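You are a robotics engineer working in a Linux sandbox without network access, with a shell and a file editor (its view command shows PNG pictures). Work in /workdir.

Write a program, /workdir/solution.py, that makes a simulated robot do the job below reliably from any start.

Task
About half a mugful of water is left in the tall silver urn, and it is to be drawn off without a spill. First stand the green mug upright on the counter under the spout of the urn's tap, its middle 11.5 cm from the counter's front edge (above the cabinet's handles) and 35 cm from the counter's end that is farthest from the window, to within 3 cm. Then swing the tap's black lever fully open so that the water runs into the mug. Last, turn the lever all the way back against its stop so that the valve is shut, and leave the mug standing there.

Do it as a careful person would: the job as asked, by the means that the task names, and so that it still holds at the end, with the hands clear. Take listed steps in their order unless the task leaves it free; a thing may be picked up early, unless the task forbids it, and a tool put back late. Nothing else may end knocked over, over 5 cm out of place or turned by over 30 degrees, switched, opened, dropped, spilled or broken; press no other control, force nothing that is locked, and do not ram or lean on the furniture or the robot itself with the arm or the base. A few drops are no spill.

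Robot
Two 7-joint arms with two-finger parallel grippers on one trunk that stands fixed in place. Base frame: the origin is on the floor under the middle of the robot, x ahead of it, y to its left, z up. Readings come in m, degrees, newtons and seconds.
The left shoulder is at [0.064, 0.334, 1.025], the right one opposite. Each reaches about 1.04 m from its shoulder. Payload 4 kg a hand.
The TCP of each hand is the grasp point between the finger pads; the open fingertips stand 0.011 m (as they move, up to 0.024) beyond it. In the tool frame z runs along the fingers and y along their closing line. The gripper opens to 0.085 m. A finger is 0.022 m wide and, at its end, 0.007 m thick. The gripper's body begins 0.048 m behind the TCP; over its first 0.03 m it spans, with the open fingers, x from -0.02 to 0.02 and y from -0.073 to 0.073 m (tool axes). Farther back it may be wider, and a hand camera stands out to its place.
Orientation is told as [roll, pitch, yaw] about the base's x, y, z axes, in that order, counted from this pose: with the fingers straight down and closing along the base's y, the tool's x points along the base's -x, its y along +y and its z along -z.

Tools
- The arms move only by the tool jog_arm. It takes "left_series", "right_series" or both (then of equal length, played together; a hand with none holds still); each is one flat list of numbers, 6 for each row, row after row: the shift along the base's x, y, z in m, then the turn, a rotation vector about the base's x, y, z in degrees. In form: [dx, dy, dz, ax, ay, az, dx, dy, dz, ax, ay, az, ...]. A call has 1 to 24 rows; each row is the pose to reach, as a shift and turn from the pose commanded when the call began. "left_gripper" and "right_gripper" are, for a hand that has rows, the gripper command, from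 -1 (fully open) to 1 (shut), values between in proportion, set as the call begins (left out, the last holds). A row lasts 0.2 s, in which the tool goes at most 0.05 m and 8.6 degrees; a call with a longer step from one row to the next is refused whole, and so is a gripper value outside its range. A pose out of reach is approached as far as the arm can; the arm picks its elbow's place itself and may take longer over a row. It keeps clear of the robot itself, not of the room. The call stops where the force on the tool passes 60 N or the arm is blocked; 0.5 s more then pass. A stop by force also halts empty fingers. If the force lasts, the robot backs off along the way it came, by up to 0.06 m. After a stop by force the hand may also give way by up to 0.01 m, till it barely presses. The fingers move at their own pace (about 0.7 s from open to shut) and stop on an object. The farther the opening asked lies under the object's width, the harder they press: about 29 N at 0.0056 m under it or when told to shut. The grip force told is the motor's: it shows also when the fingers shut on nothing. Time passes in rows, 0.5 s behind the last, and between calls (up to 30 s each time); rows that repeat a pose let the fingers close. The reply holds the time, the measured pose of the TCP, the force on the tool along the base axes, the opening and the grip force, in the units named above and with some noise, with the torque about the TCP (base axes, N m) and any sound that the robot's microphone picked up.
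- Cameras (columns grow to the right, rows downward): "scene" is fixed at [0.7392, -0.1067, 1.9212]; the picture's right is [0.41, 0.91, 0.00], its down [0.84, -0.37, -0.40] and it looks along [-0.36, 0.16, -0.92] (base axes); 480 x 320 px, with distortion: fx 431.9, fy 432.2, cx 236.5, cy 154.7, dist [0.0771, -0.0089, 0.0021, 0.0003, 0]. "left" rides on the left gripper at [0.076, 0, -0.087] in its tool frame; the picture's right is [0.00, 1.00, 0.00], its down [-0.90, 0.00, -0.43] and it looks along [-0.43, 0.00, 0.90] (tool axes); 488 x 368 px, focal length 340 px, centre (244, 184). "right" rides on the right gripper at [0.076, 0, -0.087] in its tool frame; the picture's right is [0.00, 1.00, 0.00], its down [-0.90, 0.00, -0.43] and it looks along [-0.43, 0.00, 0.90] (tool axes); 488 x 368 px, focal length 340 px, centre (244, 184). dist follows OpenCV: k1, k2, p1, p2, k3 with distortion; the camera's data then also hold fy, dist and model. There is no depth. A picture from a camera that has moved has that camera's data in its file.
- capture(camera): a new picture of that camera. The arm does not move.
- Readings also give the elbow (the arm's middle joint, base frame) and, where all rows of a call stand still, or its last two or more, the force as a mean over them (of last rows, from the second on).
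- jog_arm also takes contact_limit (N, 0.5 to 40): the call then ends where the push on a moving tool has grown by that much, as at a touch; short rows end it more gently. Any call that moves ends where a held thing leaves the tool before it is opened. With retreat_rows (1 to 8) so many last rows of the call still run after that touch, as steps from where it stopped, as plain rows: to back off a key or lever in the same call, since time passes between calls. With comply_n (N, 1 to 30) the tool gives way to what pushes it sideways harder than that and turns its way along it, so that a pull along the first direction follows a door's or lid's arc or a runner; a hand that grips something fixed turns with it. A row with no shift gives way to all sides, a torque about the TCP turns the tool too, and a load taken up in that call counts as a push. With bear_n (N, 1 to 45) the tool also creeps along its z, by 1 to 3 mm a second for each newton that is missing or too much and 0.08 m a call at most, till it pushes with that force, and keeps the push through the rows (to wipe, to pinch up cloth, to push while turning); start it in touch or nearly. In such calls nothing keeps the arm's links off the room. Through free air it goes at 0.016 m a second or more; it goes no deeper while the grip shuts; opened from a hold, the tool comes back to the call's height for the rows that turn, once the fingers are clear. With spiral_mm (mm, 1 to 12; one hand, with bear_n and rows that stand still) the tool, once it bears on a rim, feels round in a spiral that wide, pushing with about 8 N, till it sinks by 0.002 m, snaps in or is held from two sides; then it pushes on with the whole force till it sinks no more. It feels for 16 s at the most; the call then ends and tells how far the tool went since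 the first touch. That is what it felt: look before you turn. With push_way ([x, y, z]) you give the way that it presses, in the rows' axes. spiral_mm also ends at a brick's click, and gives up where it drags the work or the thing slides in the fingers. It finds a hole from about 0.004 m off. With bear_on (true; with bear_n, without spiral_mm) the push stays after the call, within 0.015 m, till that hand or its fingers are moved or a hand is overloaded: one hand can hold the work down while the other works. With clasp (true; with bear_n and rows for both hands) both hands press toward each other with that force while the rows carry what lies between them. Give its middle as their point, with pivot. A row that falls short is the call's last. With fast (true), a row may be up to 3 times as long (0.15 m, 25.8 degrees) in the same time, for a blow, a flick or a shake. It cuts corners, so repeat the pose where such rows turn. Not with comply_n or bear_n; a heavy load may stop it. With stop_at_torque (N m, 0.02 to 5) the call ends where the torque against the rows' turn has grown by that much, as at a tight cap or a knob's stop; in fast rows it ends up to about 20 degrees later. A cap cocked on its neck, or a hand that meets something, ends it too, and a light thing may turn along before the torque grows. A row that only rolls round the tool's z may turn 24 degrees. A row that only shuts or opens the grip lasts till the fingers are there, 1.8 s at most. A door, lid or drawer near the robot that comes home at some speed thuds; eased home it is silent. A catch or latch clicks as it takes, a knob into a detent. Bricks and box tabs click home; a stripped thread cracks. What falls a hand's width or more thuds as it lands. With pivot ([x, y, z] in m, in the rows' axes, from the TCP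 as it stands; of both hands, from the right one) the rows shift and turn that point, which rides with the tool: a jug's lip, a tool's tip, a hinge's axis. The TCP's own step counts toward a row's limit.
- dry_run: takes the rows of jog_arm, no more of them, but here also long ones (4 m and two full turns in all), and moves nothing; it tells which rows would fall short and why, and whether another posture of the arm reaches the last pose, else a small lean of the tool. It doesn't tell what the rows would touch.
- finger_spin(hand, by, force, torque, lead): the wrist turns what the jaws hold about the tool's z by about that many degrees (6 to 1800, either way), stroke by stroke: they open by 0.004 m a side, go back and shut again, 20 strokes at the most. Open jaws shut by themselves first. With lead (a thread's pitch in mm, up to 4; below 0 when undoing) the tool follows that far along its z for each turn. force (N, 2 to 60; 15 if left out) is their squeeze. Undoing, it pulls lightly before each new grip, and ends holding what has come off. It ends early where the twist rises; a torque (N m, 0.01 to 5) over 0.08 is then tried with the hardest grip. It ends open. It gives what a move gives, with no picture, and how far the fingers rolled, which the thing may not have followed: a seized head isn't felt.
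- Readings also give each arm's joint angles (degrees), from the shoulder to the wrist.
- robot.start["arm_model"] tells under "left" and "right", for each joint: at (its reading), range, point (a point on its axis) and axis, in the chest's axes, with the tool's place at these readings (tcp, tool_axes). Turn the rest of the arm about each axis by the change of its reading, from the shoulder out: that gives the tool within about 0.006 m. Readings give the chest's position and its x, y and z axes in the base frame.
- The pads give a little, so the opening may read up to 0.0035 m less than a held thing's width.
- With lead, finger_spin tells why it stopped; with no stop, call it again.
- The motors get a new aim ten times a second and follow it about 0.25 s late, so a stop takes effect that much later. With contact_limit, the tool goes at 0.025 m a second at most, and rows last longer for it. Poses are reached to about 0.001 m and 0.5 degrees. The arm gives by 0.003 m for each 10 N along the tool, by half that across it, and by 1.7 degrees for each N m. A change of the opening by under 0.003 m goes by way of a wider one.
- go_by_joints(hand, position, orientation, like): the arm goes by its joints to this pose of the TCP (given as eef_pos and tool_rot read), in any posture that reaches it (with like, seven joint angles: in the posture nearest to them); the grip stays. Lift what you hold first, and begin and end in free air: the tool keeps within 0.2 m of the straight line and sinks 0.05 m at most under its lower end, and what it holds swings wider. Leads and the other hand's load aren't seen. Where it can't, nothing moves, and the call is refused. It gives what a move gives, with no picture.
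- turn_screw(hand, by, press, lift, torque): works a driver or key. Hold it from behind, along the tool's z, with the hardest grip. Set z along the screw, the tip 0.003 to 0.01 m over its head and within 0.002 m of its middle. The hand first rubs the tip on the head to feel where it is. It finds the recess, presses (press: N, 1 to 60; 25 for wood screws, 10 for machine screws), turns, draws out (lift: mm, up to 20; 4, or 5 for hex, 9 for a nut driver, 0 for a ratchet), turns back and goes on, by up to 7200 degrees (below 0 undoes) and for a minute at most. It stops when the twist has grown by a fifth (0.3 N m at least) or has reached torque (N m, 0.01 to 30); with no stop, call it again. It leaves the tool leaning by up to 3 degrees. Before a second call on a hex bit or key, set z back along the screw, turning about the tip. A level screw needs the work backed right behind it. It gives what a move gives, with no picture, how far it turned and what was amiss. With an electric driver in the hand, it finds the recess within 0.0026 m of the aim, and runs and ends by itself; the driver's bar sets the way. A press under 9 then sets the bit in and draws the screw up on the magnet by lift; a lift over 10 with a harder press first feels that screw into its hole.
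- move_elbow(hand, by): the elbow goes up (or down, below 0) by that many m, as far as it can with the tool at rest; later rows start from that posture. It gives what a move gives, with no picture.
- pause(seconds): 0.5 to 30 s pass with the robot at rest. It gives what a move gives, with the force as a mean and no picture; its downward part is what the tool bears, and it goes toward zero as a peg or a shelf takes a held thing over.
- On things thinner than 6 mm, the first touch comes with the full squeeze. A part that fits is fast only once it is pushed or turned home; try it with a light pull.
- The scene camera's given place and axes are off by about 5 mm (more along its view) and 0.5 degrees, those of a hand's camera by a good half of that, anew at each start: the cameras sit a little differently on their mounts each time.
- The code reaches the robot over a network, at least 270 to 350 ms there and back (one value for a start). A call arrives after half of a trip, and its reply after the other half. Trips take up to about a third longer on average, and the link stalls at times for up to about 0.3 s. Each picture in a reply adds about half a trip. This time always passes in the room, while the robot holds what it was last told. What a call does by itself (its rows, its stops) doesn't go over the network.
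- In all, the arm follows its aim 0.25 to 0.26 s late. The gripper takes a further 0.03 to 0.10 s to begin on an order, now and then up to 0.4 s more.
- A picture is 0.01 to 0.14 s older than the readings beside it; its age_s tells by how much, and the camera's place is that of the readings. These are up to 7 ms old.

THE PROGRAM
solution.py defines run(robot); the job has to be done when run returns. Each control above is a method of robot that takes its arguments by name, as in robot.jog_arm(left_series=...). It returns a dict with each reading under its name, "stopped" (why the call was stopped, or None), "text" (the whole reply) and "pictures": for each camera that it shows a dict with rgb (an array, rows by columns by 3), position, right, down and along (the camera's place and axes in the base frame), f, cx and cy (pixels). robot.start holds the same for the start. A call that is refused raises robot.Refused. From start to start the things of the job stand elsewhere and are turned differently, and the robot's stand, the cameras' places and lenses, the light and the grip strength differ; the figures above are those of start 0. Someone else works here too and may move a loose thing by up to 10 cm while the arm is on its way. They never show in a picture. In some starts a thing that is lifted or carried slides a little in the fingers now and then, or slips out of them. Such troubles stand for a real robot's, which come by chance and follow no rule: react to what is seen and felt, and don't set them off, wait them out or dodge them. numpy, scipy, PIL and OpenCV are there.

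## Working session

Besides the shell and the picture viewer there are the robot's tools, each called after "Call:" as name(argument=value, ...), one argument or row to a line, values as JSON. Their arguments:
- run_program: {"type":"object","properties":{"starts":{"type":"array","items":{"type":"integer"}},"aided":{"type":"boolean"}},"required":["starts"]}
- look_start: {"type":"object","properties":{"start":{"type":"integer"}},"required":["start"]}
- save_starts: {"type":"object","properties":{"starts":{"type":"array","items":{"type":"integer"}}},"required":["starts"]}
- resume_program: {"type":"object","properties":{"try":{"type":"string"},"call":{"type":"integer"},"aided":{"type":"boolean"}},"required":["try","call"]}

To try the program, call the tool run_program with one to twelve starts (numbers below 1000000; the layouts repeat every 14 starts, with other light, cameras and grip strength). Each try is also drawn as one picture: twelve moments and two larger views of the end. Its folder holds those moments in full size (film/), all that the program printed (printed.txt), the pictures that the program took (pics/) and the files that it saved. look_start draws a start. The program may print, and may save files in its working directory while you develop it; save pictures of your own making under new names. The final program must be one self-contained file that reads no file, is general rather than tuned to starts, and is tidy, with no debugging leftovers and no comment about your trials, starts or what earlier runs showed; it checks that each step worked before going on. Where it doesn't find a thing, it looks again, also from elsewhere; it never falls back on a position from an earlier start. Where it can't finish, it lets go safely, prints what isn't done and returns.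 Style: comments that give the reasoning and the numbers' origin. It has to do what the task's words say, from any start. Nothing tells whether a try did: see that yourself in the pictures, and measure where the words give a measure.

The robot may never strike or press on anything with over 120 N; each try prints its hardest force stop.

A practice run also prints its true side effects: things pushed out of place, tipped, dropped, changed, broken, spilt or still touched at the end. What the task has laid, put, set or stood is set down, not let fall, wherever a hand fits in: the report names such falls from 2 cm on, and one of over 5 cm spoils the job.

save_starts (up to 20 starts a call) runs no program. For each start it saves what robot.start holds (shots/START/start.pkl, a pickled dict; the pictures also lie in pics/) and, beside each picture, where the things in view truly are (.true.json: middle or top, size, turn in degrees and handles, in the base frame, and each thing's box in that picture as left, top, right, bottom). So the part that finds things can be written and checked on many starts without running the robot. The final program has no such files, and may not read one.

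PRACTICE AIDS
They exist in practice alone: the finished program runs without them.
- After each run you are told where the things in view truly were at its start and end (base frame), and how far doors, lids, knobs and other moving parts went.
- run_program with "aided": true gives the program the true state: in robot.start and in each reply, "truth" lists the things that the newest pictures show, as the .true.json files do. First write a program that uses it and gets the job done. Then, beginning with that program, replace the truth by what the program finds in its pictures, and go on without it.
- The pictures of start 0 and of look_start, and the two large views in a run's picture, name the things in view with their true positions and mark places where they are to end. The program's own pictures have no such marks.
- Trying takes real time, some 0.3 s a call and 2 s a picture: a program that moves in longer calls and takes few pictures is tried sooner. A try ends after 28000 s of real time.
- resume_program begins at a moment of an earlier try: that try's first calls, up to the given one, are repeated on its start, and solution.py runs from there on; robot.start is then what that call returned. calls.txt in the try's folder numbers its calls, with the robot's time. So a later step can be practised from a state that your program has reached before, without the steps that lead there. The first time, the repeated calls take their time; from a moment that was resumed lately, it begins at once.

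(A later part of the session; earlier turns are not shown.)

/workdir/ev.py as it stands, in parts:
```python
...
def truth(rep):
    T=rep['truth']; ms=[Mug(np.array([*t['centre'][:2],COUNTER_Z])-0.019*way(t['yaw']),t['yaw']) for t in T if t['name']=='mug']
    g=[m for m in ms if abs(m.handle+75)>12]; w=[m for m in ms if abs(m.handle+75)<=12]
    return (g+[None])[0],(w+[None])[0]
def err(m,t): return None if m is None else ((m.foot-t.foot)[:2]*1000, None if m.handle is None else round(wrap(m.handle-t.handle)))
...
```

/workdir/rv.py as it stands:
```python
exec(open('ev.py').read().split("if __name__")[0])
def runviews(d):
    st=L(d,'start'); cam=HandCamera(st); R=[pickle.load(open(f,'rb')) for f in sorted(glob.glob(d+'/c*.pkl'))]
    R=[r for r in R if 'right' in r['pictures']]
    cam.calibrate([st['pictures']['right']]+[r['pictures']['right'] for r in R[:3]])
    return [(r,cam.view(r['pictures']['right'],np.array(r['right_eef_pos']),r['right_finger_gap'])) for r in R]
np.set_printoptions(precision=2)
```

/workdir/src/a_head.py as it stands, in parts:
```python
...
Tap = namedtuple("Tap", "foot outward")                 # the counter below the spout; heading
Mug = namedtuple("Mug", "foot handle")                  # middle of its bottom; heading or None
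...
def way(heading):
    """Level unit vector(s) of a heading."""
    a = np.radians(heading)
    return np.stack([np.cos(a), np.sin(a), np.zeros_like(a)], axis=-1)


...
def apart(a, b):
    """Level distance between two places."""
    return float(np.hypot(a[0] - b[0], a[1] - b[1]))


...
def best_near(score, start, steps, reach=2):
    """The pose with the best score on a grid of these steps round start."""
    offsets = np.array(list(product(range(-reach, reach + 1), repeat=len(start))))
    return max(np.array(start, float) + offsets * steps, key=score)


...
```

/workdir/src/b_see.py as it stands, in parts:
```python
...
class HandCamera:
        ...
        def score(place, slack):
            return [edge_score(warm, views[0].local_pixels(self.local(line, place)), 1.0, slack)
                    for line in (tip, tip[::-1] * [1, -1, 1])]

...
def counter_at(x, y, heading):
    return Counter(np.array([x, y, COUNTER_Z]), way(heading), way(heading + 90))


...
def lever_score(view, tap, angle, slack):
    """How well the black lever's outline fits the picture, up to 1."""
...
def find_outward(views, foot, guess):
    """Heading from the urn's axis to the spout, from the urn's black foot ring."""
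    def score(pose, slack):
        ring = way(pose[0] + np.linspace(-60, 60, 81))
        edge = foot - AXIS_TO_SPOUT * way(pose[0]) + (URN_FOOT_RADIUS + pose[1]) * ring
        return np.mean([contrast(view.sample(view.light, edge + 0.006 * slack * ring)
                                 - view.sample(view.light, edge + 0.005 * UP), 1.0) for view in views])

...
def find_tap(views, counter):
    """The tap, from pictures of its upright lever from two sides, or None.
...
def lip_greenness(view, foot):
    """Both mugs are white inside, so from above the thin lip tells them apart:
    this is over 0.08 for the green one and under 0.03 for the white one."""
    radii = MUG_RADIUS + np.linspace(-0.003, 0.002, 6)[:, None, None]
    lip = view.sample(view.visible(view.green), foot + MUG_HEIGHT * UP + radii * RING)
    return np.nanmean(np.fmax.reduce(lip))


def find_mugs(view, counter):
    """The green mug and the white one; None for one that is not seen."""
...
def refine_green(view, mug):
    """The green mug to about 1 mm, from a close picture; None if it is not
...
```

Call:
run_program(
  starts=[19,33,47,28,39,41,30,22,52,54,43,32],
  aided=true,
)

```text
start 19: the program ran to its end; ended at 191 s after 88 calls; force stops 0; side effects: none; picture: runs/016_start19/film.png
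truly, at the start (base frame, m): mug middle [0.475, 0.194, 0.972], turned -115.0 degrees; tea counter top [0.53, 0.106, 0.925], turned -135.0 degrees; urn tap lever middle [0.554, -0.154, 1.098], turned to 0.0 degrees (shut 0.0, open 60.0); mug middle [0.385, 0.025, 0.972], turned -75.0 degrees; urn heat dial middle [0.62, -0.119, 0.976], turned to 180.0 degrees (shut 180.0, open 0.0); urn middle [0.681, -0.214, 1.2], turned -115.0 degrees
truly, at the end (base frame, m): mug middle [0.526, -0.133, 0.972], turned 154.0 degrees; tea counter top [0.53, 0.106, 0.925], turned -135.0 degrees; urn tap lever middle [0.554, -0.153, 1.098], turned to 0.0 degrees (shut 0.0, open 60.0); mug middle [0.385, 0.025, 0.972], turned -75.0 degrees; urn heat dial middle [0.621, -0.118, 0.976], turned to 180.0 degrees (shut 180.0, open 0.0); urn middle [0.681, -0.213, 1.2], turned -115.0 degrees; urn cord middle [0.811, 0.088, 0.945]; urn lid middle [0.704, -0.224, 1.492], turned -115.0 degrees
truly, parts that move: urn tap lever turns from 0 (shut) to 60 (open) degrees: 0 at the start, 0 to 60 on the way, 0 at the end; urn heat dial turns from 180 (shut) to 0 (open) degrees: 180 at the start, 180 to 180 on the way, 180 at the end; wooden cabinet drawer slides from 0 (shut) to 475 (open) mm: 0 at the start, 0 to 0 on the way, 0 at the end
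Done: the water is in the green mug under the spout, and the tap is shut.

start 33: the program ran to its end; ended at 190 s after 89 calls; force stops 0; side effects: none; picture: runs/016_start33/film.png
truly, at the start (base frame, m): mug middle [0.475, 0.194, 0.972], turned -115.0 degrees; tea counter top [0.53, 0.106, 0.925], turned -135.0 degrees; urn tap lever middle [0.554, -0.154, 1.098], turned to 0.0 degrees (shut 0.0, open 60.0); mug middle [0.385, 0.025, 0.972], turned -75.0 degrees; urn heat dial middle [0.62, -0.119, 0.976], turned to 180.0 degrees (shut 180.0, open 0.0); urn middle [0.681, -0.214, 1.2], turned -115.0 degrees
truly, at the end (base frame, m): mug middle [0.52, -0.136, 0.972], turned 157.0 degrees; tea counter top [0.53, 0.106, 0.925], turned -135.0 degrees; urn tap lever middle [0.553, -0.155, 1.098], turned to -0.0 degrees (shut 0.0, open 60.0); mug middle [0.385, 0.025, 0.972], turned -75.0 degrees; urn heat dial middle [0.619, -0.12, 0.976], turned to 180.0 degrees (shut 180.0, open 0.0); urn middle [0.681, -0.214, 1.2], turned -115.0 degrees; urn cord middle [0.811, 0.088, 0.945]; urn lid middle [0.704, -0.225, 1.492], turned -115.0 degrees
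truly, parts that move: urn tap lever turns from 0 (shut) to 60 (open) degrees: 0 at the start, 0 to 60 on the way, -0 at the end; urn heat dial turns from 180 (shut) to 0 (open) degrees: 180 at the start, 180 to 180 on the way, 180 at the end; wooden cabinet drawer slides from 0 (shut) to 475 (open) mm: 0 at the start, 0 to 0 on the way, 0 at the end
Done: the water is in the green mug under the spout, and the tap is shut.

start 47: the program ran to its end; ended at 197 s after 89 calls; force stops 0; side effects: none; picture: runs/016_start47/film.png
truly, at the start (base frame, m): mug middle [0.475, 0.194, 0.972], turned -115.0 degrees; tea counter top [0.53, 0.106, 0.925], turned -135.0 degrees; urn tap lever middle [0.554, -0.154, 1.098], turned to 0.0 degrees (shut 0.0, open 60.0); mug middle [0.385, 0.025, 0.972], turned -75.0 degrees; urn heat dial middle [0.62, -0.119, 0.976], turned to 180.0 degrees (shut 180.0, open 0.0); urn middle [0.681, -0.214, 1.2], turned -115.0 degrees
truly, at the end (base frame, m): mug middle [0.524, -0.135, 0.972], turned 158.0 degrees; tea counter top [0.53, 0.106, 0.925], turned -135.0 degrees; urn tap lever middle [0.553, -0.155, 1.098], turned to -0.0 degrees (shut 0.0, open 60.0); mug middle [0.385, 0.025, 0.972], turned -75.0 degrees; urn heat dial middle [0.619, -0.12, 0.976], turned to 180.0 degrees (shut 180.0, open 0.0); urn middle [0.681, -0.214, 1.2], turned -115.0 degrees; urn cord middle [0.811, 0.088, 0.945]; urn lid middle [0.704, -0.225, 1.492], turned -115.0 degrees
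truly, parts that move: urn tap lever turns from 0 (shut) to 60 (open) degrees: 0 at the start, 0 to 60 on the way, -0 at the end; urn heat dial turns from 180 (shut) to 0 (open) degrees: 180 at the start, 180 to 180 on the way, 180 at the end; wooden cabinet drawer slides from 0 (shut) to 475 (open) mm: 0 at the start, 0 to 0 on the way, 0 at the end
Done: the water is in the green mug under the spout, and the tap is shut.

start 28: the program ran to its end; ended at 200 s after 90 calls; force stops 0; side effects: none; picture: runs/016_start28/film.png
truly, at the start (base frame, m): mug middle [0.487, 0.146, 0.972], turned -115.0 degrees; tea counter top [0.53, 0.035, 0.925], turned -135.0 degrees; urn tap lever middle [0.554, -0.225, 1.098], turned to 0.0 degrees (shut 0.0, open 60.0); mug middle [0.386, 0.005, 0.972], turned -75.0 degrees; urn heat dial middle [0.62, -0.19, 0.976], turned to 180.0 degrees (shut 180.0, open 0.0)
truly, at the end (base frame, m): mug middle [0.528, -0.207, 0.972], turned 155.0 degrees; tea counter top [0.53, 0.035, 0.925], turned -135.0 degrees; urn tap lever middle [0.552, -0.226, 1.098], turned to -0.0 degrees (shut 0.0, open 60.0); mug middle [0.386, 0.005, 0.972], turned -75.0 degrees; urn heat dial middle [0.618, -0.191, 0.976], turned to 180.0 degrees (shut 180.0, open 0.0); urn middle [0.68, -0.285, 1.2], turned -115.0 degrees; urn cord middle [0.811, 0.018, 0.945]; urn lid middle [0.704, -0.295, 1.492], turned -115.0 degrees
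truly, parts that move: urn tap lever turns from 0 (shut) to 60 (open) degrees: 0 at the start, 0 to 60 on the way, -0 at the end; urn heat dial turns from 180 (shut) to 0 (open) degrees: 180 at the start, 180 to 180 on the way, 180 at the end; wooden cabinet drawer slides from 0 (shut) to 475 (open) mm: 0 at the start, 0 to 0 on the way, 0 at the end
Done: the water is in the green mug under the spout, and the tap is shut.

start 39: the program ran to its end; ended at 236 s after 114 calls; force stops 0; side effects: none; picture: runs/016_start39/film.png
truly, at the start (base frame, m): mug middle [0.476, 0.09, 0.972], turned -115.0 degrees; tea counter top [0.566, 0.071, 0.925], turned -135.0 degrees; urn tap lever middle [0.589, -0.19, 1.098], turned to 0.0 degrees (shut 0.0, open 60.0); mug middle [0.348, -0.034, 0.972], turned -75.0 degrees; urn heat dial middle [0.655, -0.155, 0.976], turned to 180.0 degrees (shut 180.0, open 0.0)
truly, at the end (base frame, m): mug middle [0.561, -0.167, 0.972], turned 155.0 degrees; tea counter top [0.566, 0.071, 0.925], turned -135.0 degrees; urn tap lever middle [0.589, -0.189, 1.098], turned to 0.0 degrees (shut 0.0, open 60.0); mug middle [0.348, -0.034, 0.972], turned -75.0 degrees; urn heat dial middle [0.656, -0.154, 0.976], turned to 180.0 degrees (shut 180.0, open 0.0); urn middle [0.716, -0.249, 1.2], turned -115.0 degrees; urn cord middle [0.847, 0.053, 0.945]; urn lid middle [0.739, -0.26, 1.492], turned -115.0 degrees
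truly, parts that move: urn tap lever turns from 0 (shut) to 60 (open) degrees: 0 at the start, 0 to 60 on the way, 0 at the end; urn heat dial turns from 180 (shut) to 0 (open) degrees: 180 at the start, 180 to 180 on the way, 180 at the end; wooden cabinet drawer slides from 0 (shut) to 475 (open) mm: 0 at the start, 0 to 0 on the way, 0 at the end
Done: the water is in the green mug under the spout, and the tap is shut.

start 41: the program ran to its end; ended at 189 s after 88 calls; force stops 0; side effects: none; picture: runs/016_start41/film.png
truly, at the start (base frame, m): mug middle [0.538, 0.151, 0.972], turned -115.0 degrees; tea counter top [0.566, 0.071, 0.925], turned -135.0 degrees; urn tap lever middle [0.589, -0.19, 1.098], turned to 0.0 degrees (shut 0.0, open 60.0); mug middle [0.432, -0.021, 0.972], turned -75.0 degrees
truly, at the end (base frame, m): mug middle [0.563, -0.172, 0.972], turned 155.0 degrees; tea counter top [0.566, 0.071, 0.925], turned -135.0 degrees; urn tap lever middle [0.589, -0.19, 1.098], turned to 0.0 degrees (shut 0.0, open 60.0); mug middle [0.432, -0.021, 0.972], turned -75.0 degrees; urn heat dial middle [0.655, -0.155, 0.976], turned to 180.0 degrees (shut 180.0, open 0.0); urn middle [0.716, -0.249, 1.2], turned -115.0 degrees; urn cord middle [0.847, 0.053, 0.945]; urn lid middle [0.74, -0.26, 1.492], turned -115.0 degrees
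truly, parts that move: urn tap lever turns from 0 (shut) to 60 (open) degrees: 0 at the start, 0 to 60 on the way, 0 at the end; urn heat dial turns from 180 (shut) to 0 (open) degrees: 180 at the start, 180 to 180 on the way, 180 at the end; wooden cabinet drawer slides from 0 (shut) to 475 (open) mm: 0 at the start, 0 to 0 on the way, 0 at the end
Done: the water is in the green mug under the spout, and the tap is shut.

start 30: the program ran to its end; ended at 194 s after 92 calls; force stops 0; side effects: none; picture: runs/016_start30/film.png
truly, at the start (base frame, m): mug middle [0.478, 0.134, 0.972], turned -115.0 degrees; tea counter top [0.566, 0.071, 0.925], turned -135.0 degrees; urn tap lever middle [0.589, -0.19, 1.098], turned to 0.0 degrees (shut 0.0, open 60.0); mug middle [0.338, -0.043, 0.972], turned -75.0 degrees; urn heat dial middle [0.655, -0.155, 0.976], turned to 180.0 degrees (shut 180.0, open 0.0)
truly, at the end (base frame, m): mug middle [0.562, -0.168, 0.972], turned 153.0 degrees; tea counter top [0.566, 0.071, 0.925], turned -135.0 degrees; urn tap lever middle [0.589, -0.189, 1.098], turned to 0.0 degrees (shut 0.0, open 60.0); mug middle [0.338, -0.043, 0.972], turned -75.0 degrees; urn heat dial middle [0.656, -0.154, 0.976], turned to 180.0 degrees (shut 180.0, open 0.0); urn middle [0.716, -0.249, 1.2], turned -115.0 degrees; urn cord middle [0.847, 0.053, 0.945]; urn lid middle [0.739, -0.26, 1.492], turned -115.0 degrees
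truly, parts that move: urn tap lever turns from 0 (shut) to 60 (open) degrees: 0 at the start, 0 to 60 on the way, 0 at the end; urn heat dial turns from 180 (shut) to 0 (open) degrees: 180 at the start, 180 to 180 on the way, 180 at the end; wooden cabinet drawer slides from 0 (shut) to 475 (open) mm: 0 at the start, 0 to 0 on the way, 0 at the end
Done: the water is in the green mug under the spout, and the tap is shut.

start 22: the program ran to its end; ended at 194 s after 91 calls; force stops 0; side effects: none; picture: runs/016_start22/film.png
truly, at the start (base frame, m): mug middle [0.564, 0.176, 0.972], turned -115.0 degrees; tea counter top [0.53, 0.106, 0.925], turned -135.0 degrees; urn tap lever middle [0.554, -0.154, 1.098], turned to 0.0 degrees (shut 0.0, open 60.0); mug middle [0.389, 0.079, 0.972], turned -75.0 degrees; urn heat dial middle [0.62, -0.119, 0.976], turned to 180.0 degrees (shut 180.0, open 0.0); urn middle [0.681, -0.214, 1.2], turned -115.0 degrees
truly, at the end (base frame, m): mug middle [0.528, -0.135, 0.972], turned 157.0 degrees; tea counter top [0.53, 0.106, 0.925], turned -135.0 degrees; urn tap lever middle [0.553, -0.155, 1.098], turned to 0.0 degrees (shut 0.0, open 60.0); mug middle [0.389, 0.079, 0.972], turned -75.0 degrees; urn heat dial middle [0.62, -0.12, 0.976], turned to 180.0 degrees (shut 180.0, open 0.0); urn middle [0.681, -0.214, 1.2], turned -115.0 degrees; urn cord middle [0.811, 0.088, 0.945]; urn lid middle [0.704, -0.225, 1.492], turned -115.0 degrees
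truly, parts that move: urn tap lever turns from 0 (shut) to 60 (open) degrees: 0 at the start, 0 to 60 on the way, 0 at the end; urn heat dial turns from 180 (shut) to 0 (open) degrees: 180 at the start, 180 to 180 on the way, 180 at the end; wooden cabinet drawer slides from 0 (shut) to 475 (open) mm: 0 at the start, 0 to 0 on the way, 0 at the end
Done: the water is in the green mug under the spout, and the tap is shut.

start 52: the program ran to its end; ended at 239 s after 115 calls; force stops 0; side effects: none; picture: runs/016_start52/film.png
truly, at the start (base frame, m): mug middle [0.593, 0.107, 0.972], turned -115.0 degrees; tea counter top [0.53, 0.106, 0.925], turned -135.0 degrees; urn tap lever middle [0.554, -0.154, 1.098], turned to 0.0 degrees (shut 0.0, open 60.0); mug middle [0.415, -0.005, 0.972], turned -75.0 degrees; urn heat dial middle [0.62, -0.119, 0.976], turned to 180.0 degrees (shut 180.0, open 0.0); urn middle [0.681, -0.214, 1.2], turned -115.0 degrees
truly, at the end (base frame, m): mug middle [0.522, -0.133, 0.972], turned 160.0 degrees; tea counter top [0.53, 0.106, 0.925], turned -135.0 degrees; urn tap lever middle [0.553, -0.155, 1.098], turned to -0.0 degrees (shut 0.0, open 60.0); mug middle [0.415, -0.005, 0.972], turned -75.0 degrees; urn heat dial middle [0.62, -0.12, 0.976], turned to 180.0 degrees (shut 180.0, open 0.0); urn middle [0.681, -0.214, 1.2], turned -115.0 degrees; urn cord middle [0.811, 0.088, 0.945]; urn lid middle [0.704, -0.225, 1.492], turned -115.0 degrees
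truly, parts that move: urn tap lever turns from 0 (shut) to 60 (open) degrees: 0 at the start, 0 to 60 on the way, -0 at the end; urn heat dial turns from 180 (shut) to 0 (open) degrees: 180 at the start, 180 to 180 on the way, 180 at the end; wooden cabinet drawer slides from 0 (shut) to 475 (open) mm: 0 at the start, 0 to 0 on the way, 0 at the end
Done: the water is in the green mug under the spout, and the tap is shut.

start 54: the program ran to its end; ended at 227 s after 104 calls; force stops 0; side effects: none; picture: runs/016_start54/film.png
truly, at the start (base frame, m): mug middle [0.59, 0.231, 0.972], turned -115.0 degrees; tea counter top [0.601, 0.106, 0.925], turned -135.0 degrees; urn tap lever middle [0.624, -0.154, 1.098], turned to 0.0 degrees (shut 0.0, open 60.0); mug middle [0.393, 0.012, 0.972], turned -75.0 degrees
truly, at the end (base frame, m): mug middle [0.602, -0.137, 0.972], turned 152.0 degrees; tea counter top [0.601, 0.106, 0.925], turned -135.0 degrees; urn tap lever middle [0.624, -0.154, 1.098], turned to -0.0 degrees (shut 0.0, open 60.0); mug middle [0.393, 0.012, 0.972], turned -75.0 degrees; urn heat dial middle [0.691, -0.119, 0.976], turned to 180.0 degrees (shut 180.0, open 0.0); urn middle [0.752, -0.214, 1.2], turned -115.0 degrees; urn cord middle [0.882, 0.088, 0.945]; urn lid middle [0.775, -0.224, 1.492], turned -115.0 degrees
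truly, parts that move: urn tap lever turns from 0 (shut) to 60 (open) degrees: 0 at the start, 0 to 60 on the way, -0 at the end; urn heat dial turns from 180 (shut) to 0 (open) degrees: 180 at the start, 180 to 180 on the way, 180 at the end; wooden cabinet drawer slides from 0 (shut) to 475 (open) mm: 0 at the start, 0 to 0 on the way, 0 at the end
Done: the water is in the green mug under the spout, and the tap is shut.

start 43: the program ran to its end; ended at 203 s after 97 calls; force stops 0; side effects: none; picture: runs/016_start43/film.png
truly, at the start (base frame, m): mug middle [0.555, 0.182, 0.972], turned -115.0 degrees; tea counter top [0.53, 0.106, 0.925], turned -135.0 degrees; urn tap lever middle [0.554, -0.154, 1.098], turned to 0.0 degrees (shut 0.0, open 60.0); mug middle [0.384, 0.074, 0.972], turned -75.0 degrees; urn heat dial middle [0.62, -0.119, 0.976], turned to 180.0 degrees (shut 180.0, open 0.0); urn middle [0.681, -0.214, 1.2], turned -115.0 degrees; urn lid middle [0.704, -0.224, 1.492], turned -115.0 degrees
truly, at the end (base frame, m): mug middle [0.524, -0.133, 0.972], turned 156.0 degrees; tea counter top [0.53, 0.106, 0.925], turned -135.0 degrees; urn tap lever middle [0.555, -0.151, 1.098], turned to -0.0 degrees (shut 0.0, open 60.0); mug middle [0.384, 0.074, 0.972], turned -75.0 degrees; urn heat dial middle [0.622, -0.117, 0.976], turned to 180.0 degrees (shut 180.0, open 0.0); urn middle [0.681, -0.212, 1.2], turned -116.0 degrees; urn cord middle [0.811, 0.089, 0.945]; urn lid middle [0.704, -0.223, 1.492], turned -116.0 degrees
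truly, parts that move: urn tap lever turns from 0 (shut) to 60 (open) degrees: 0 at the start, 0 to 60 on the way, -0 at the end; urn heat dial turns from 180 (shut) to 0 (open) degrees: 180 at the start, 180 to 180 on the way, 180 at the end; wooden cabinet drawer slides from 0 (shut) to 475 (open) mm: 0 at the start, 0 to 0 on the way, 0 at the end
Done: the water is in the green mug under the spout, and the tap is shut.

start 32: the program ran to its end; ended at 216 s after 102 calls; force stops 0; side effects: none; picture: runs/016_start32/film.png
truly, at the start (base frame, m): mug middle [0.536, 0.118, 0.972], turned -115.0 degrees; tea counter top [0.601, 0.035, 0.925], turned -135.0 degrees; urn tap lever middle [0.624, -0.225, 1.098], turned to 0.0 degrees (shut 0.0, open 60.0); mug middle [0.458, -0.048, 0.972], turned -75.0 degrees
truly, at the end (base frame, m): mug middle [0.589, -0.205, 0.972], turned 154.0 degrees; tea counter top [0.601, 0.035, 0.925], turned -135.0 degrees; urn tap lever middle [0.624, -0.225, 1.098], turned to 0.0 degrees (shut 0.0, open 60.0); mug middle [0.458, -0.048, 0.972], turned -75.0 degrees; urn heat dial middle [0.691, -0.19, 0.976], turned to 180.0 degrees (shut 180.0, open 0.0); urn middle [0.752, -0.284, 1.2], turned -115.0 degrees; urn cord middle [0.882, 0.018, 0.945]; urn lid middle [0.775, -0.295, 1.492], turned -115.0 degrees
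truly, parts that move: urn tap lever turns from 0 (shut) to 60 (open) degrees: 0 at the start, 0 to 60 on the way, 0 at the end; urn heat dial turns from 180 (shut) to 0 (open) degrees: 180 at the start, 180 to 180 on the way, 180 at the end; wooden cabinet drawer slides from 0 (shut) to 475 (open) mm: 0 at the start, 0 to 0 on the way, 0 at the end
Done: the water is in the green mug under the spout, and the tap is shut.
```

```bash
cd /workdir && f(){ grep -v " shot " runs/016_start$1/log.txt | sed 's/ J\[[^]]*\]//; s#/move_mug##; s#/stand_mug##; s#/work##; s#/<module>##; s/move\///; s/, 0.925 *//g; s/(right hand): the force on the tool.*//' | cut -c1-150; }; echo == 43; f 43 | grep -E "find_tap|swing|lever_angle|press_home"; for s in 39 52 54 32; do echo == $s; f $s | grep -E "find_mugs|-> None|carry_mug|let_go" | grep -v back_off | awk '{ if ($3 ~ /^carry_mug/ && $0 !~ /stopped/) {last=$0; next} if (last) print last; last=""; print}'; done
```

```text
== 43
   find_tap -> None
   find_tap -> Tap(foot=([ 0.5531, -0.1532,  0.925 ]), outward=(154.62500000000003))
   lever_angle -> -0.75
59 t122 travel/swing/draw_water [0.49, -0.1224, 1.1451] [-0.1, 66.9, 154.5] F[-0.9, 0.5, -0.1] gap 0.0852 
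61 t126 swing/draw_water [0.5398, -0.1474, 1.1224] [-0.1, 66.9, 154.4] F[-0.4, -0.6, -0.1] gap 0.0852 
62 t129 grip/swing/draw_water [0.5398, -0.1473, 1.1225] [0.7, 67.0, 155.3] F[0.0, 0.21, 0.08] gap 0.0179 
63 t133 swing/draw_water [0.5149, -0.1362, 1.11] [0.0, 67.5, 154.7] F[-0.7, 0.1, 4.3] gap 0.0179 
64 t135 press_home/swing/draw_water [0.514, -0.1358, 1.1087] [0.0, 67.5, 154.6] F[-1.85, 0.34, 5.45] gap 0.0179 
65 t137 press_home/swing/draw_water [0.5128, -0.1351, 1.1067] [-0.1, 67.4, 154.6] F[-3.19, 0.55, 5.2] gap 0.0179 
66 t138 press_home/swing/draw_water [0.5121, -0.1348, 1.1053] [-0.1, 67.4, 154.6] F[-2.15, 0.15, 4.68] gap 0.0179 
67 t140 press_home/swing/draw_water [0.5116, -0.1346, 1.1039] [-0.2, 67.4, 154.6] F[-1.6, 1.4, 4.8] gap 0.0179 
68 t142 press_home/swing/draw_water [0.5113, -0.1344, 1.1034] [-0.1, 67.4, 154.5] F[-1.04, 0.19, 4.4] gap 0.0179 
69 t143 press_home/swing/draw_water [0.5113, -0.1344, 1.1034] [-0.2, 67.5, 154.4] F[-0.77, -0.02, 7.15] gap 0.0179 
70 t145 press_home/swing/draw_water [0.5113, -0.1343, 1.1035] [-0.5, 67.7, 154.1] F[1.47, -0.92, 10.07] gap 0.0179 
71 t148 grip/swing/draw_water [0.5113, -0.1344, 1.1035] [-0.3, 67.7, 154.3] F[0.11, 0.03, -0.1] gap 0.0853 
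72 t151 back_off/swing/draw_water [0.4677, -0.1153, 1.117] [-0.8, 67.1, 153.7] F[-0.2, 0.3, 0.5] gap 0.0853 
73 t152 back_off/swing/draw_water [0.4702, -0.1137, 1.1224] [-0.1, 67.7, 154.4] F[0.3, 0.4, -0.5] gap 0.0853 
   lever_angle -> 57.5
80 t169 travel/swing/shut_tap [0.4645, -0.1111, 1.1303] [-0.1, 67.1, 154.4] F[-0.3, 0.5, -0.3] gap 0.0853 
81 t173 swing/shut_tap [0.5149, -0.1362, 1.1048] [-0.1, 67.0, 154.4] F[0.8, -0.6, 0.6] gap 0.0853 
82 t176 grip/swing/shut_tap [0.5149, -0.1361, 1.1046] [0.0, 67.0, 154.5] F[0.05, -0.07, -0.12] gap 0.0182 
83 t180 swing/shut_tap [0.5346, -0.1449, 1.1206] [0.2, 66.5, 155.0] F[-2.6, -2.2, -7.7] gap 0.0182 
84 t182 press_home/swing/shut_tap [0.5361, -0.1453, 1.1207] [0.1, 66.5, 154.9] F[-3.48, -2.37, -7.96] gap 0.0182 
85 t183 press_home/swing/shut_tap [0.5379, -0.1455, 1.121] [0.1, 66.5, 155.0] F[-2.93, -1.64, -9.76] gap 0.0182 
86 t185 press_home/swing/shut_tap [0.5392, -0.1461, 1.1209] [-0.1, 66.5, 154.9] F[-3.45, -1.18, -8.13] gap 0.0182 
87 t187 press_home/swing/shut_tap [0.5403, -0.1465, 1.1212] [0.0, 66.5, 155.0] F[-3.42, -0.52, -8.52] gap 0.0182 
88 t188 press_home/swing/shut_tap [0.5411, -0.1471, 1.1212] [-0.1, 66.5, 155.0] F[-3.38, 0.12, -8.21] gap 0.0182 
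89 t190 press_home/swing/shut_tap [0.5422, -0.1465, 1.1215] [0.0, 66.5, 155.0] F[-5.42, 0.78, -8.21] gap 0.0182 
90 t192 press_home/swing/shut_tap [0.5427, -0.1469, 1.122] [-0.1, 66.4, 155.0] F[-6.85, 1.36, -7.46] gap 0.0182 
91 t193 press_home/swing/shut_tap [0.5432, -0.1467, 1.1225] [-0.3, 66.5, 154.9] F[-8.9, 2.35, -5.86] gap 0.0182 
92 t196 grip/swing/shut_tap [0.5433, -0.1465, 1.1224] [-0.7, 66.5, 154.3] F[0.0, 0.06, -0.78] gap 0.0852 
93 t199 back_off/swing/shut_tap [0.5057, -0.1302, 1.1422] [0.3, 66.8, 155.3] F[-1.4, 0.2, 0.6] gap 0.0852 
94 t201 back_off/swing/shut_tap [0.5015, -0.1267, 1.1425] [-0.7, 66.6, 153.9] F[0.1, -0.9, -0.4] gap 0.0852 
   lever_angle -> -2.5
== 39
   find_mugs -> (Mug(foot=([0.4808, 0.1087]), handle=-114.0), Mug(foot=([ 0.3397, -0.0136,  0.925 ]), handle=-72.0))
   refine_green -> None
18 t36 grip/let_go/take_mug [0.4722, 0.0683, 1.0564] [0.1, 35.2, -108.3] F[0.04, -0.09, -0.03] gap 0.0848 
   find_mugs -> (Mug(foot=([0.5097, 0.1516]), handle=-112.0), Mug(foot=([ 0.3397, -0.0136,  0.925 ]), handle=-72.0))
30 t60 carry_mug [0.512, 0.1482, 1.0102] [-0.1, 35.0, -107.7] F[-0.47, -0.08, 1.27] gap 0.0782 
31 t61 carry_mug [0.5121, 0.1462, 1.0102] [0.1, 35.1, -108.1] F[0.2, -1.3, 1.7] gap 0.0782 stopped in row 3 
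32 t62 let_go [0.5117, 0.1459, 1.0103] [0.1, 35.1, -108.6] F[0.0, 0.1, -1.2] gap 0.0782 stopped in row 3 
33 t65 grip/let_go [0.5122, 0.1469, 1.0103] [0.1, 35.1, -108.6] F[-0.18, 0.06, -0.23] gap 0.0853 
   find_mugs -> (Mug(foot=([0.5108, 0.1527]), handle=-110.0), Mug(foot=([ 0.3418, -0.0115,  0.925 ]), handle=-74.0))
53 t113 carry_mug [0.5342, -0.1623, 1.0098] [-0.2, 34.8, 160.4] F[0.07, -0.28, -2.88] gap 0.0783 
54 t116 let_go [0.5342, -0.1617, 0.9979] [-0.3, 34.9, 160.1] F[0.0, -0.6, -2.4] gap 0.0783 stopped in row 12 
55 t119 grip/let_go [0.5343, -0.1618, 0.9979] [-0.3, 34.9, 160.1] F[-0.01, 0.15, -0.47] gap 0.0852 
68 t141 carry_mug [0.5766, -0.1745, 1.0085] [0.2, 52.2, 162.5] F[0.06, -0.16, -2.86] gap 0.0791 
69 t143 let_go [0.5767, -0.1743, 1.0063] [0.2, 52.2, 162.6] F[-0.3, 0.3, -3.0] gap 0.0791 stopped in row 5 
70 t145 grip/let_go [0.5769, -0.1744, 1.0063] [0.2, 52.2, 162.6] F[-0.2, 0.11, -0.45] gap 0.0851 
== 52
   find_mugs -> (Mug(foot=([0.5988, 0.1251]), handle=-114.0), Mug(foot=([0.4052, 0.0129]), handle=-72.0))
30 t68 carry_mug [0.4986, -0.1297, 1.0117] [0.1, 35.0, 160.4] F[-0.17, -0.24, -2.87] gap 0.0780 
31 t71 let_go [0.4974, -0.1281, 1.0003] [0.1, 35.0, 160.4] F[-0.1, 0.9, -1.6] gap 0.0780 stopped in row 11 
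32 t73 grip/let_go [0.4976, -0.128, 1.0003] [0.1, 35.0, 160.4] F[-0.01, 0.07, -0.08] gap 0.0853 
44 t93 carry_mug [0.4966, -0.1275, 1.0067] [-0.4, 52.0, 165.2] F[0.0, -0.01, -2.69] gap 0.0777 
45 t95 carry_mug [0.5058, -0.1303, 1.0088] [-0.6, 52.1, 164.1] F[-0.6, 0.1, 0.9] gap 0.0777 stopped in row 4 
46 t96 let_go [0.5059, -0.1301, 1.0088] [-0.6, 52.1, 164.1] F[0.6, 0.7, -0.5] gap 0.0777 stopped in row 3 
47 t99 grip/let_go [0.5053, -0.1294, 1.0088] [-0.6, 52.1, 164.1] F[-0.02, 0.08, -0.24] gap 0.0852 
60 t122 carry_mug [0.5402, -0.1394, 1.0097] [0.1, 52.0, 167.4] F[-0.01, -0.06, -3.1] gap 0.0789 
61 t124 let_go [0.5402, -0.1392, 1.0066] [0.1, 52.0, 167.4] F[-0.7, -0.8, -1.7] gap 0.0789 stopped in row 5 
62 t126 grip/let_go [0.5395, -0.1391, 1.0069] [0.1, 52.0, 167.4] F[0.05, 0.01, -0.55] gap 0.0852 
== 54
   find_mugs -> (Mug(foot=([0.5949, 0.2467]), handle=-114.0), Mug(foot=([0.3838, 0.0293]), handle=-130.0))
30 t74 carry_mug [0.5707, -0.13, 1.011] [0.1, 35.0, 161.7] F[-0.01, 0.06, -2.71] gap 0.0787 
31 t77 let_go [0.5704, -0.1308, 0.9988] [0.1, 35.0, 161.8] F[0.0, -0.1, -3.6] gap 0.0787 stopped in row 11 
32 t80 grip/let_go [0.5705, -0.1308, 0.9987] [0.1, 35.0, 161.8] F[-0.06, -0.2, -0.15] gap 0.0851 
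   refine_green -> None
   find_mugs -> (Mug(foot=([ 0.5737, -0.1309,  0.925 ]), handle=158.0), Mug(foot=([0.3817, 0.0293]), handle=-70.0))
47 t108 carry_mug [0.614, -0.1449, 1.0093] [0.1, 51.8, 169.3] F[0.16, 0.01, -2.89] gap 0.0793 
48 t110 let_go [0.6136, -0.1444, 1.0067] [0.1, 51.8, 169.3] F[-0.3, 0.4, -2.1] gap 0.0793 stopped in row 4 
49 t112 grip/let_go [0.6136, -0.1454, 1.0067] [0.2, 51.8, 169.3] F[-0.09, -0.01, -0.34] gap 0.0848 
== 32
   find_mugs -> (Mug(foot=([0.5425, 0.1329]), handle=-116.0), Mug(foot=([ 0.4471, -0.0287,  0.925 ]), handle=-74.0))
   refine_green -> None
19 t38 grip/let_go/take_mug [0.5242, 0.0989, 1.0546] [-0.1, 35.0, -115.4] F[-0.02, -0.01, 0.08] gap 0.0855 
   find_mugs -> (Mug(foot=([0.5918, 0.2047]), handle=-112.0), Mug(foot=([ 0.4482, -0.0277,  0.925 ]), handle=-74.0))
40 t91 carry_mug [0.5669, -0.198, 1.0119] [0.0, 35.0, 160.2] F[-0.1, -0.31, -3.0] gap 0.0775 
41 t94 let_go [0.5681, -0.1973, 1.0003] [0.1, 35.0, 160.2] F[-0.2, -0.5, -2.2] gap 0.0775 stopped in row 11 
42 t97 grip/let_go [0.5675, -0.1961, 1.0005] [0.0, 35.0, 160.1] F[0.06, 0.1, -0.4] gap 0.0852 
55 t119 carry_mug [0.6071, -0.2144, 1.0092] [-0.2, 51.9, 167.5] F[0.17, 0.04, -2.9] gap 0.0794 
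56 t121 let_go [0.607, -0.2135, 1.0067] [-0.2, 51.8, 167.4] F[-0.5, 0.0, -2.0] gap 0.0794 stopped in row 4 
57 t123 grip/let_go [0.6065, -0.2136, 1.0064] [-0.2, 51.9, 167.5] F[0.09, 0.09, -0.11] gap 0.0852 
```

```bash
cd /workdir && cat > dbg.py <<'EOF'
from ev import *
from rv import runviews
from PIL import Image
RV=runviews('runs/016_start43'); c=counter_at(0.205,0.032,-45); true=np.array([0.5537,-0.1542,0.925])
for k in (0,3):
    sides=[RV[k+1][1],RV[k+2][1]]
    t=find_tap(sides,c); print(t,[round(lever_score(v,Tap(true,155),0,1),2) for v in sides],find_outward(sides,true,135))
ims=[RV[i][0]['pictures']['right']['rgb'] for i in (1,2)]
RV=runviews('runs/016_start54'); c=counter_at(0.276,0.032,-45)
for i,(r,v) in enumerate(RV):
    G,W=truth(r)
    if r['who'].startswith('sees_mug') and G:
        g=refine_green(v,G); print(i,r['who'][:30],err(g,G),round(lip_greenness(v,G.foot),3))
        if g is None or (i>0 and 'move_mug' in r['who'].split('/')[1] and len(ims)<4): ims.append(r['pictures']['right']['rgb'])
    if r['who'].startswith('survey'):
        g,w=find_mugs(v,c); print(i,'survey',err(g,G),err(w,W))
        if len(ims)<3: ims.append(r['pictures']['right']['rgb'])
ims=ims[:4]; Image.fromarray(np.vstack([np.hstack(ims[:2]),np.hstack(ims[2:4])])).resize((1366,1030),Image.LANCZOS).save('v/d.png')
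EOF
python dbg.py; grep -n -B3 -A1 "refine_green -> None" runs/016_start54/log.txt | cut -c1-200
```

```text
None [np.float32(0.29), np.float32(0.39)] (np.float64(155.125), np.float32(0.5472225))
Tap(foot=array([ 0.55, -0.15,  0.93]), outward=np.float64(154.5)) [np.float32(0.32), np.float32(0.54)] (np.float64(154.75), np.float32(0.4694571))
3 survey (array([-3.12, -1.97]), 1) (array([-3.19,  1.65]), -55)
4 sees_mug/take_mug/move_mug/sta (array([-0.5 , -2.25]), -1) 0.215
5 sees_mug/take_mug/move_mug/sta (array([-0.75, -2.  ]), -1) 0.23
6 sees_mug/take_mug/move_mug/sta (array([-0.25, -1.75]), 0) 0.23
7 sees_mug/move_mug/stand_mug/wo (array([-1.75,  1.25]), 0) 0.248
8 survey (array([-0.45,  2.05]), 4) (array([-6.37, -1.53]), 5)
9 sees_mug/take_mug/move_mug/sta (array([-2.75,  1.5 ]), 0) 0.211
10 sees_mug/take_mug/move_mug/sta (array([-1.25,  0.75]), 0) 0.268
11 sees_mug/take_mug/move_mug/sta (array([-0.75,  0.5 ]), 0) 0.126
12 sees_mug/move_mug/stand_mug/wo (array([-2.25,  0.25]), 0) 0.249
14 sees_mug/swing/draw_water/work (array([-2.,  1.]), 0) 0.243
16 sees_mug/swing/draw_water/work (array([-2.25,  1.  ]), 0) 0.236
21 sees_mug/work (array([-2.25,  1.75]), 0) 0.2
39-32 t80 grip/let_go/move_mug/stand_mug/work [0.5705, -0.1308, 0.9987] [0.1, 35.0, 161.8] F[-0.06, -0.2, -0.15] gap 0.0851 J[45, 22, 12, 99, 35, 42, -76] 
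40-33 t83 move/back_off/let_go/move_mug/stand_mug [0.5325, -0.1197, 1.0556] [0.1, 35.0, 161.8] F[0.8, 0.1, -1.0] gap 0.0851 J[49, 16, 10, 97, 34, 53, -75] 
41-34 shot sees_mug/move_mug/stand_mug/work
42:   refine_green -> None
43-35 t85 move/rise/travel/aim/aim_at_counter [0.5016, -0.1077, 1.1052] [0.0, 35.0, 161.7] F[0.2, -0.2, 0.3] gap 0.0851 J[52, 12, 9, 93, 33, 62, -74] 
```

View /workdir/v/d.png

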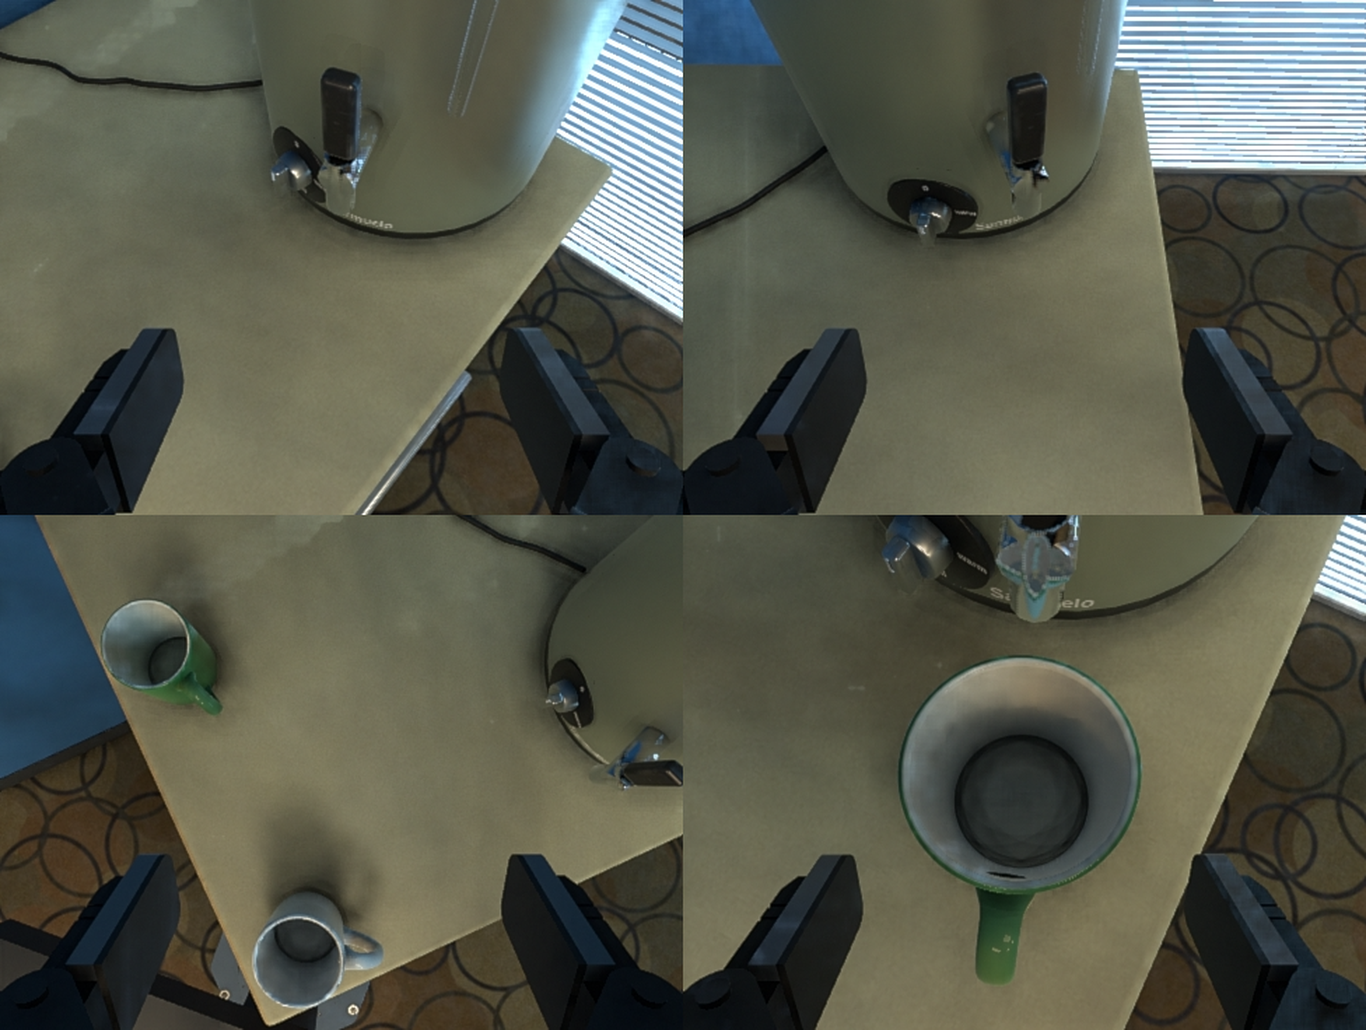

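```bash
cd /workdir && cat > dbg.py <<'EOF'
from ev import *
from rv import runviews
np.set_printoptions(precision=4)
import ev, rv
_fit=ev.fit
def spy(score,start,steps,reach):
    r=_fit(score,start,steps,reach); print('   fit',np.array(start),'coarse',best_near(lambda at:score(at,4),start,steps,reach),'->',r); return r
ev.fit=spy
RV=runviews('runs/016_start43'); c=counter_at(0.205,0.032,-45)
find_tap([RV[1][1],RV[2][1]],c)
RV=runviews('runs/016_start54'); r,v=RV[7]; G,W=truth(r); print(G)
refine_green(v,Mug(np.array([0.5705,-0.1308,0.925]),160)); refine_green(v,G)
EOF
python dbg.py; grep -h "refine_counter" runs/016_start43/log.txt
```

```text
   fit [ 0.5578 -0.1562] coarse [ 0.5538 -0.1542] -> (array([ 0.5523, -0.1529]), np.float32(0.46869773))
   fit [146.   0.] coarse [148.     -0.002] -> (array([148.25  ,  -0.0037]), np.float32(0.25087395))
   fit [ 0.5523 -0.1529] coarse [ 0.5543 -0.1529] -> (array([ 0.5528, -0.1527]), np.float32(0.38293114))
   fit [145.25   0.  ] coarse [146.25   -0.002] -> (array([146.    ,  -0.0023]), np.float32(0.2317927))
Mug(foot=array([ 0.5731, -0.1323,  0.925 ]), handle=154.0)
   fit [ 0.5705 -0.1308  0.038 ] coarse [ 0.5725 -0.1308  0.0383] -> (array([ 0.5713, -0.131 ,  0.0378]), np.float64(0.8703961372375488))
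   fit [ 0.5731 -0.1323  0.038 ] coarse [ 0.5711 -0.1303  0.0374] -> (array([ 0.5713, -0.1311,  0.0377]), np.float64(0.8742631276448568))
   refine_counter -> Counter(corner=([0.2075, 0.0343, 0.925 ]), along=([ 0.7071, -0.7071,  0.    ]), inward=([0.7071, 0.7071, 0.    ]))
   refine_counter -> Counter(corner=([0.2069, 0.0293, 0.925 ]), along=([ 0.7086, -0.7056,  0.    ]), inward=([0.7056, 0.7086, 0.    ]))
```

```bash
cd /workdir && cat >> dbg.py <<'EOF'
print('---')
refine_green(v,Mug(np.array([0.5707,-0.13,0.925]),160))
print(r['right_eef_pos'], r['text'][:300])
ev.fit=_fit
rng=np.random.default_rng(0); bad=0;n=0
for d in sorted(glob.glob('runs/016*'))[::2]:
    for r,v in runviews(d):
        G,W=truth(r)
        if 'sees_mug' in r['who'] and G:
            g0=refine_green(v,G)
            if not g0: continue
            for k in range(3):
                g=refine_green(v,g0._replace(foot=g0.foot+rng.uniform(0,0.008)*way(rng.uniform(0,360)))); n+=1
                if g is None or apart(g.foot,g0.foot)>0.001: bad+=1; print(d,r['who'][:25],g and apart(g.foot,g0.foot))
print(bad,n)
EOF
time python dbg.py | sed -n '/---/,$p'
```

```text
---
   fit [ 0.5707 -0.13    0.038 ] coarse [ 0.5727 -0.13    0.0392] -> (array([ 0.5709, -0.1315,  0.0387]), np.float64(0.26071985562642414))
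[0.5325, -0.1197, 1.0556] taken
runs/016_start19 sees_mug/take_mug/move_mu 0.001507699745129537
runs/016_start19 sees_mug/take_mug/move_mu 0.0012696576835125478
runs/016_start28 sees_mug/take_mug/move_mu 0.0010581671542080698
runs/016_start28 sees_mug/take_mug/move_mu 0.002391167734754045
runs/016_start32 sees_mug/take_mug/move_mu 0.0017315814457245571
runs/016_start32 sees_mug/take_mug/move_mu 0.0013417691651299757
runs/016_start39 sees_mug/take_mug/move_mu 0.0012646480361973612
runs/016_start39 sees_mug/take_mug/move_mu 0.0013030696927021203
runs/016_start39 sees_mug/take_mug/move_mu 0.0010832410100553593
runs/016_start39 sees_mug/take_mug/move_mu 0.0010584511806644994
runs/016_start43 sees_mug/take_mug/move_mu 0.0014104789573856202
runs/016_start43 sees_mug/take_mug/move_mu 0.0011225954233172045
runs/016_start43 sees_mug/take_mug/move_mu 0.0025786832412342574
runs/016_start43 sees_mug/take_mug/move_mu 0.0016927015396057705
runs/016_start52 sees_mug/take_mug/move_mu 0.0010865400148381268
15 213
real	0m24.217s
user	0m24.184s
sys	0m0.162s
```

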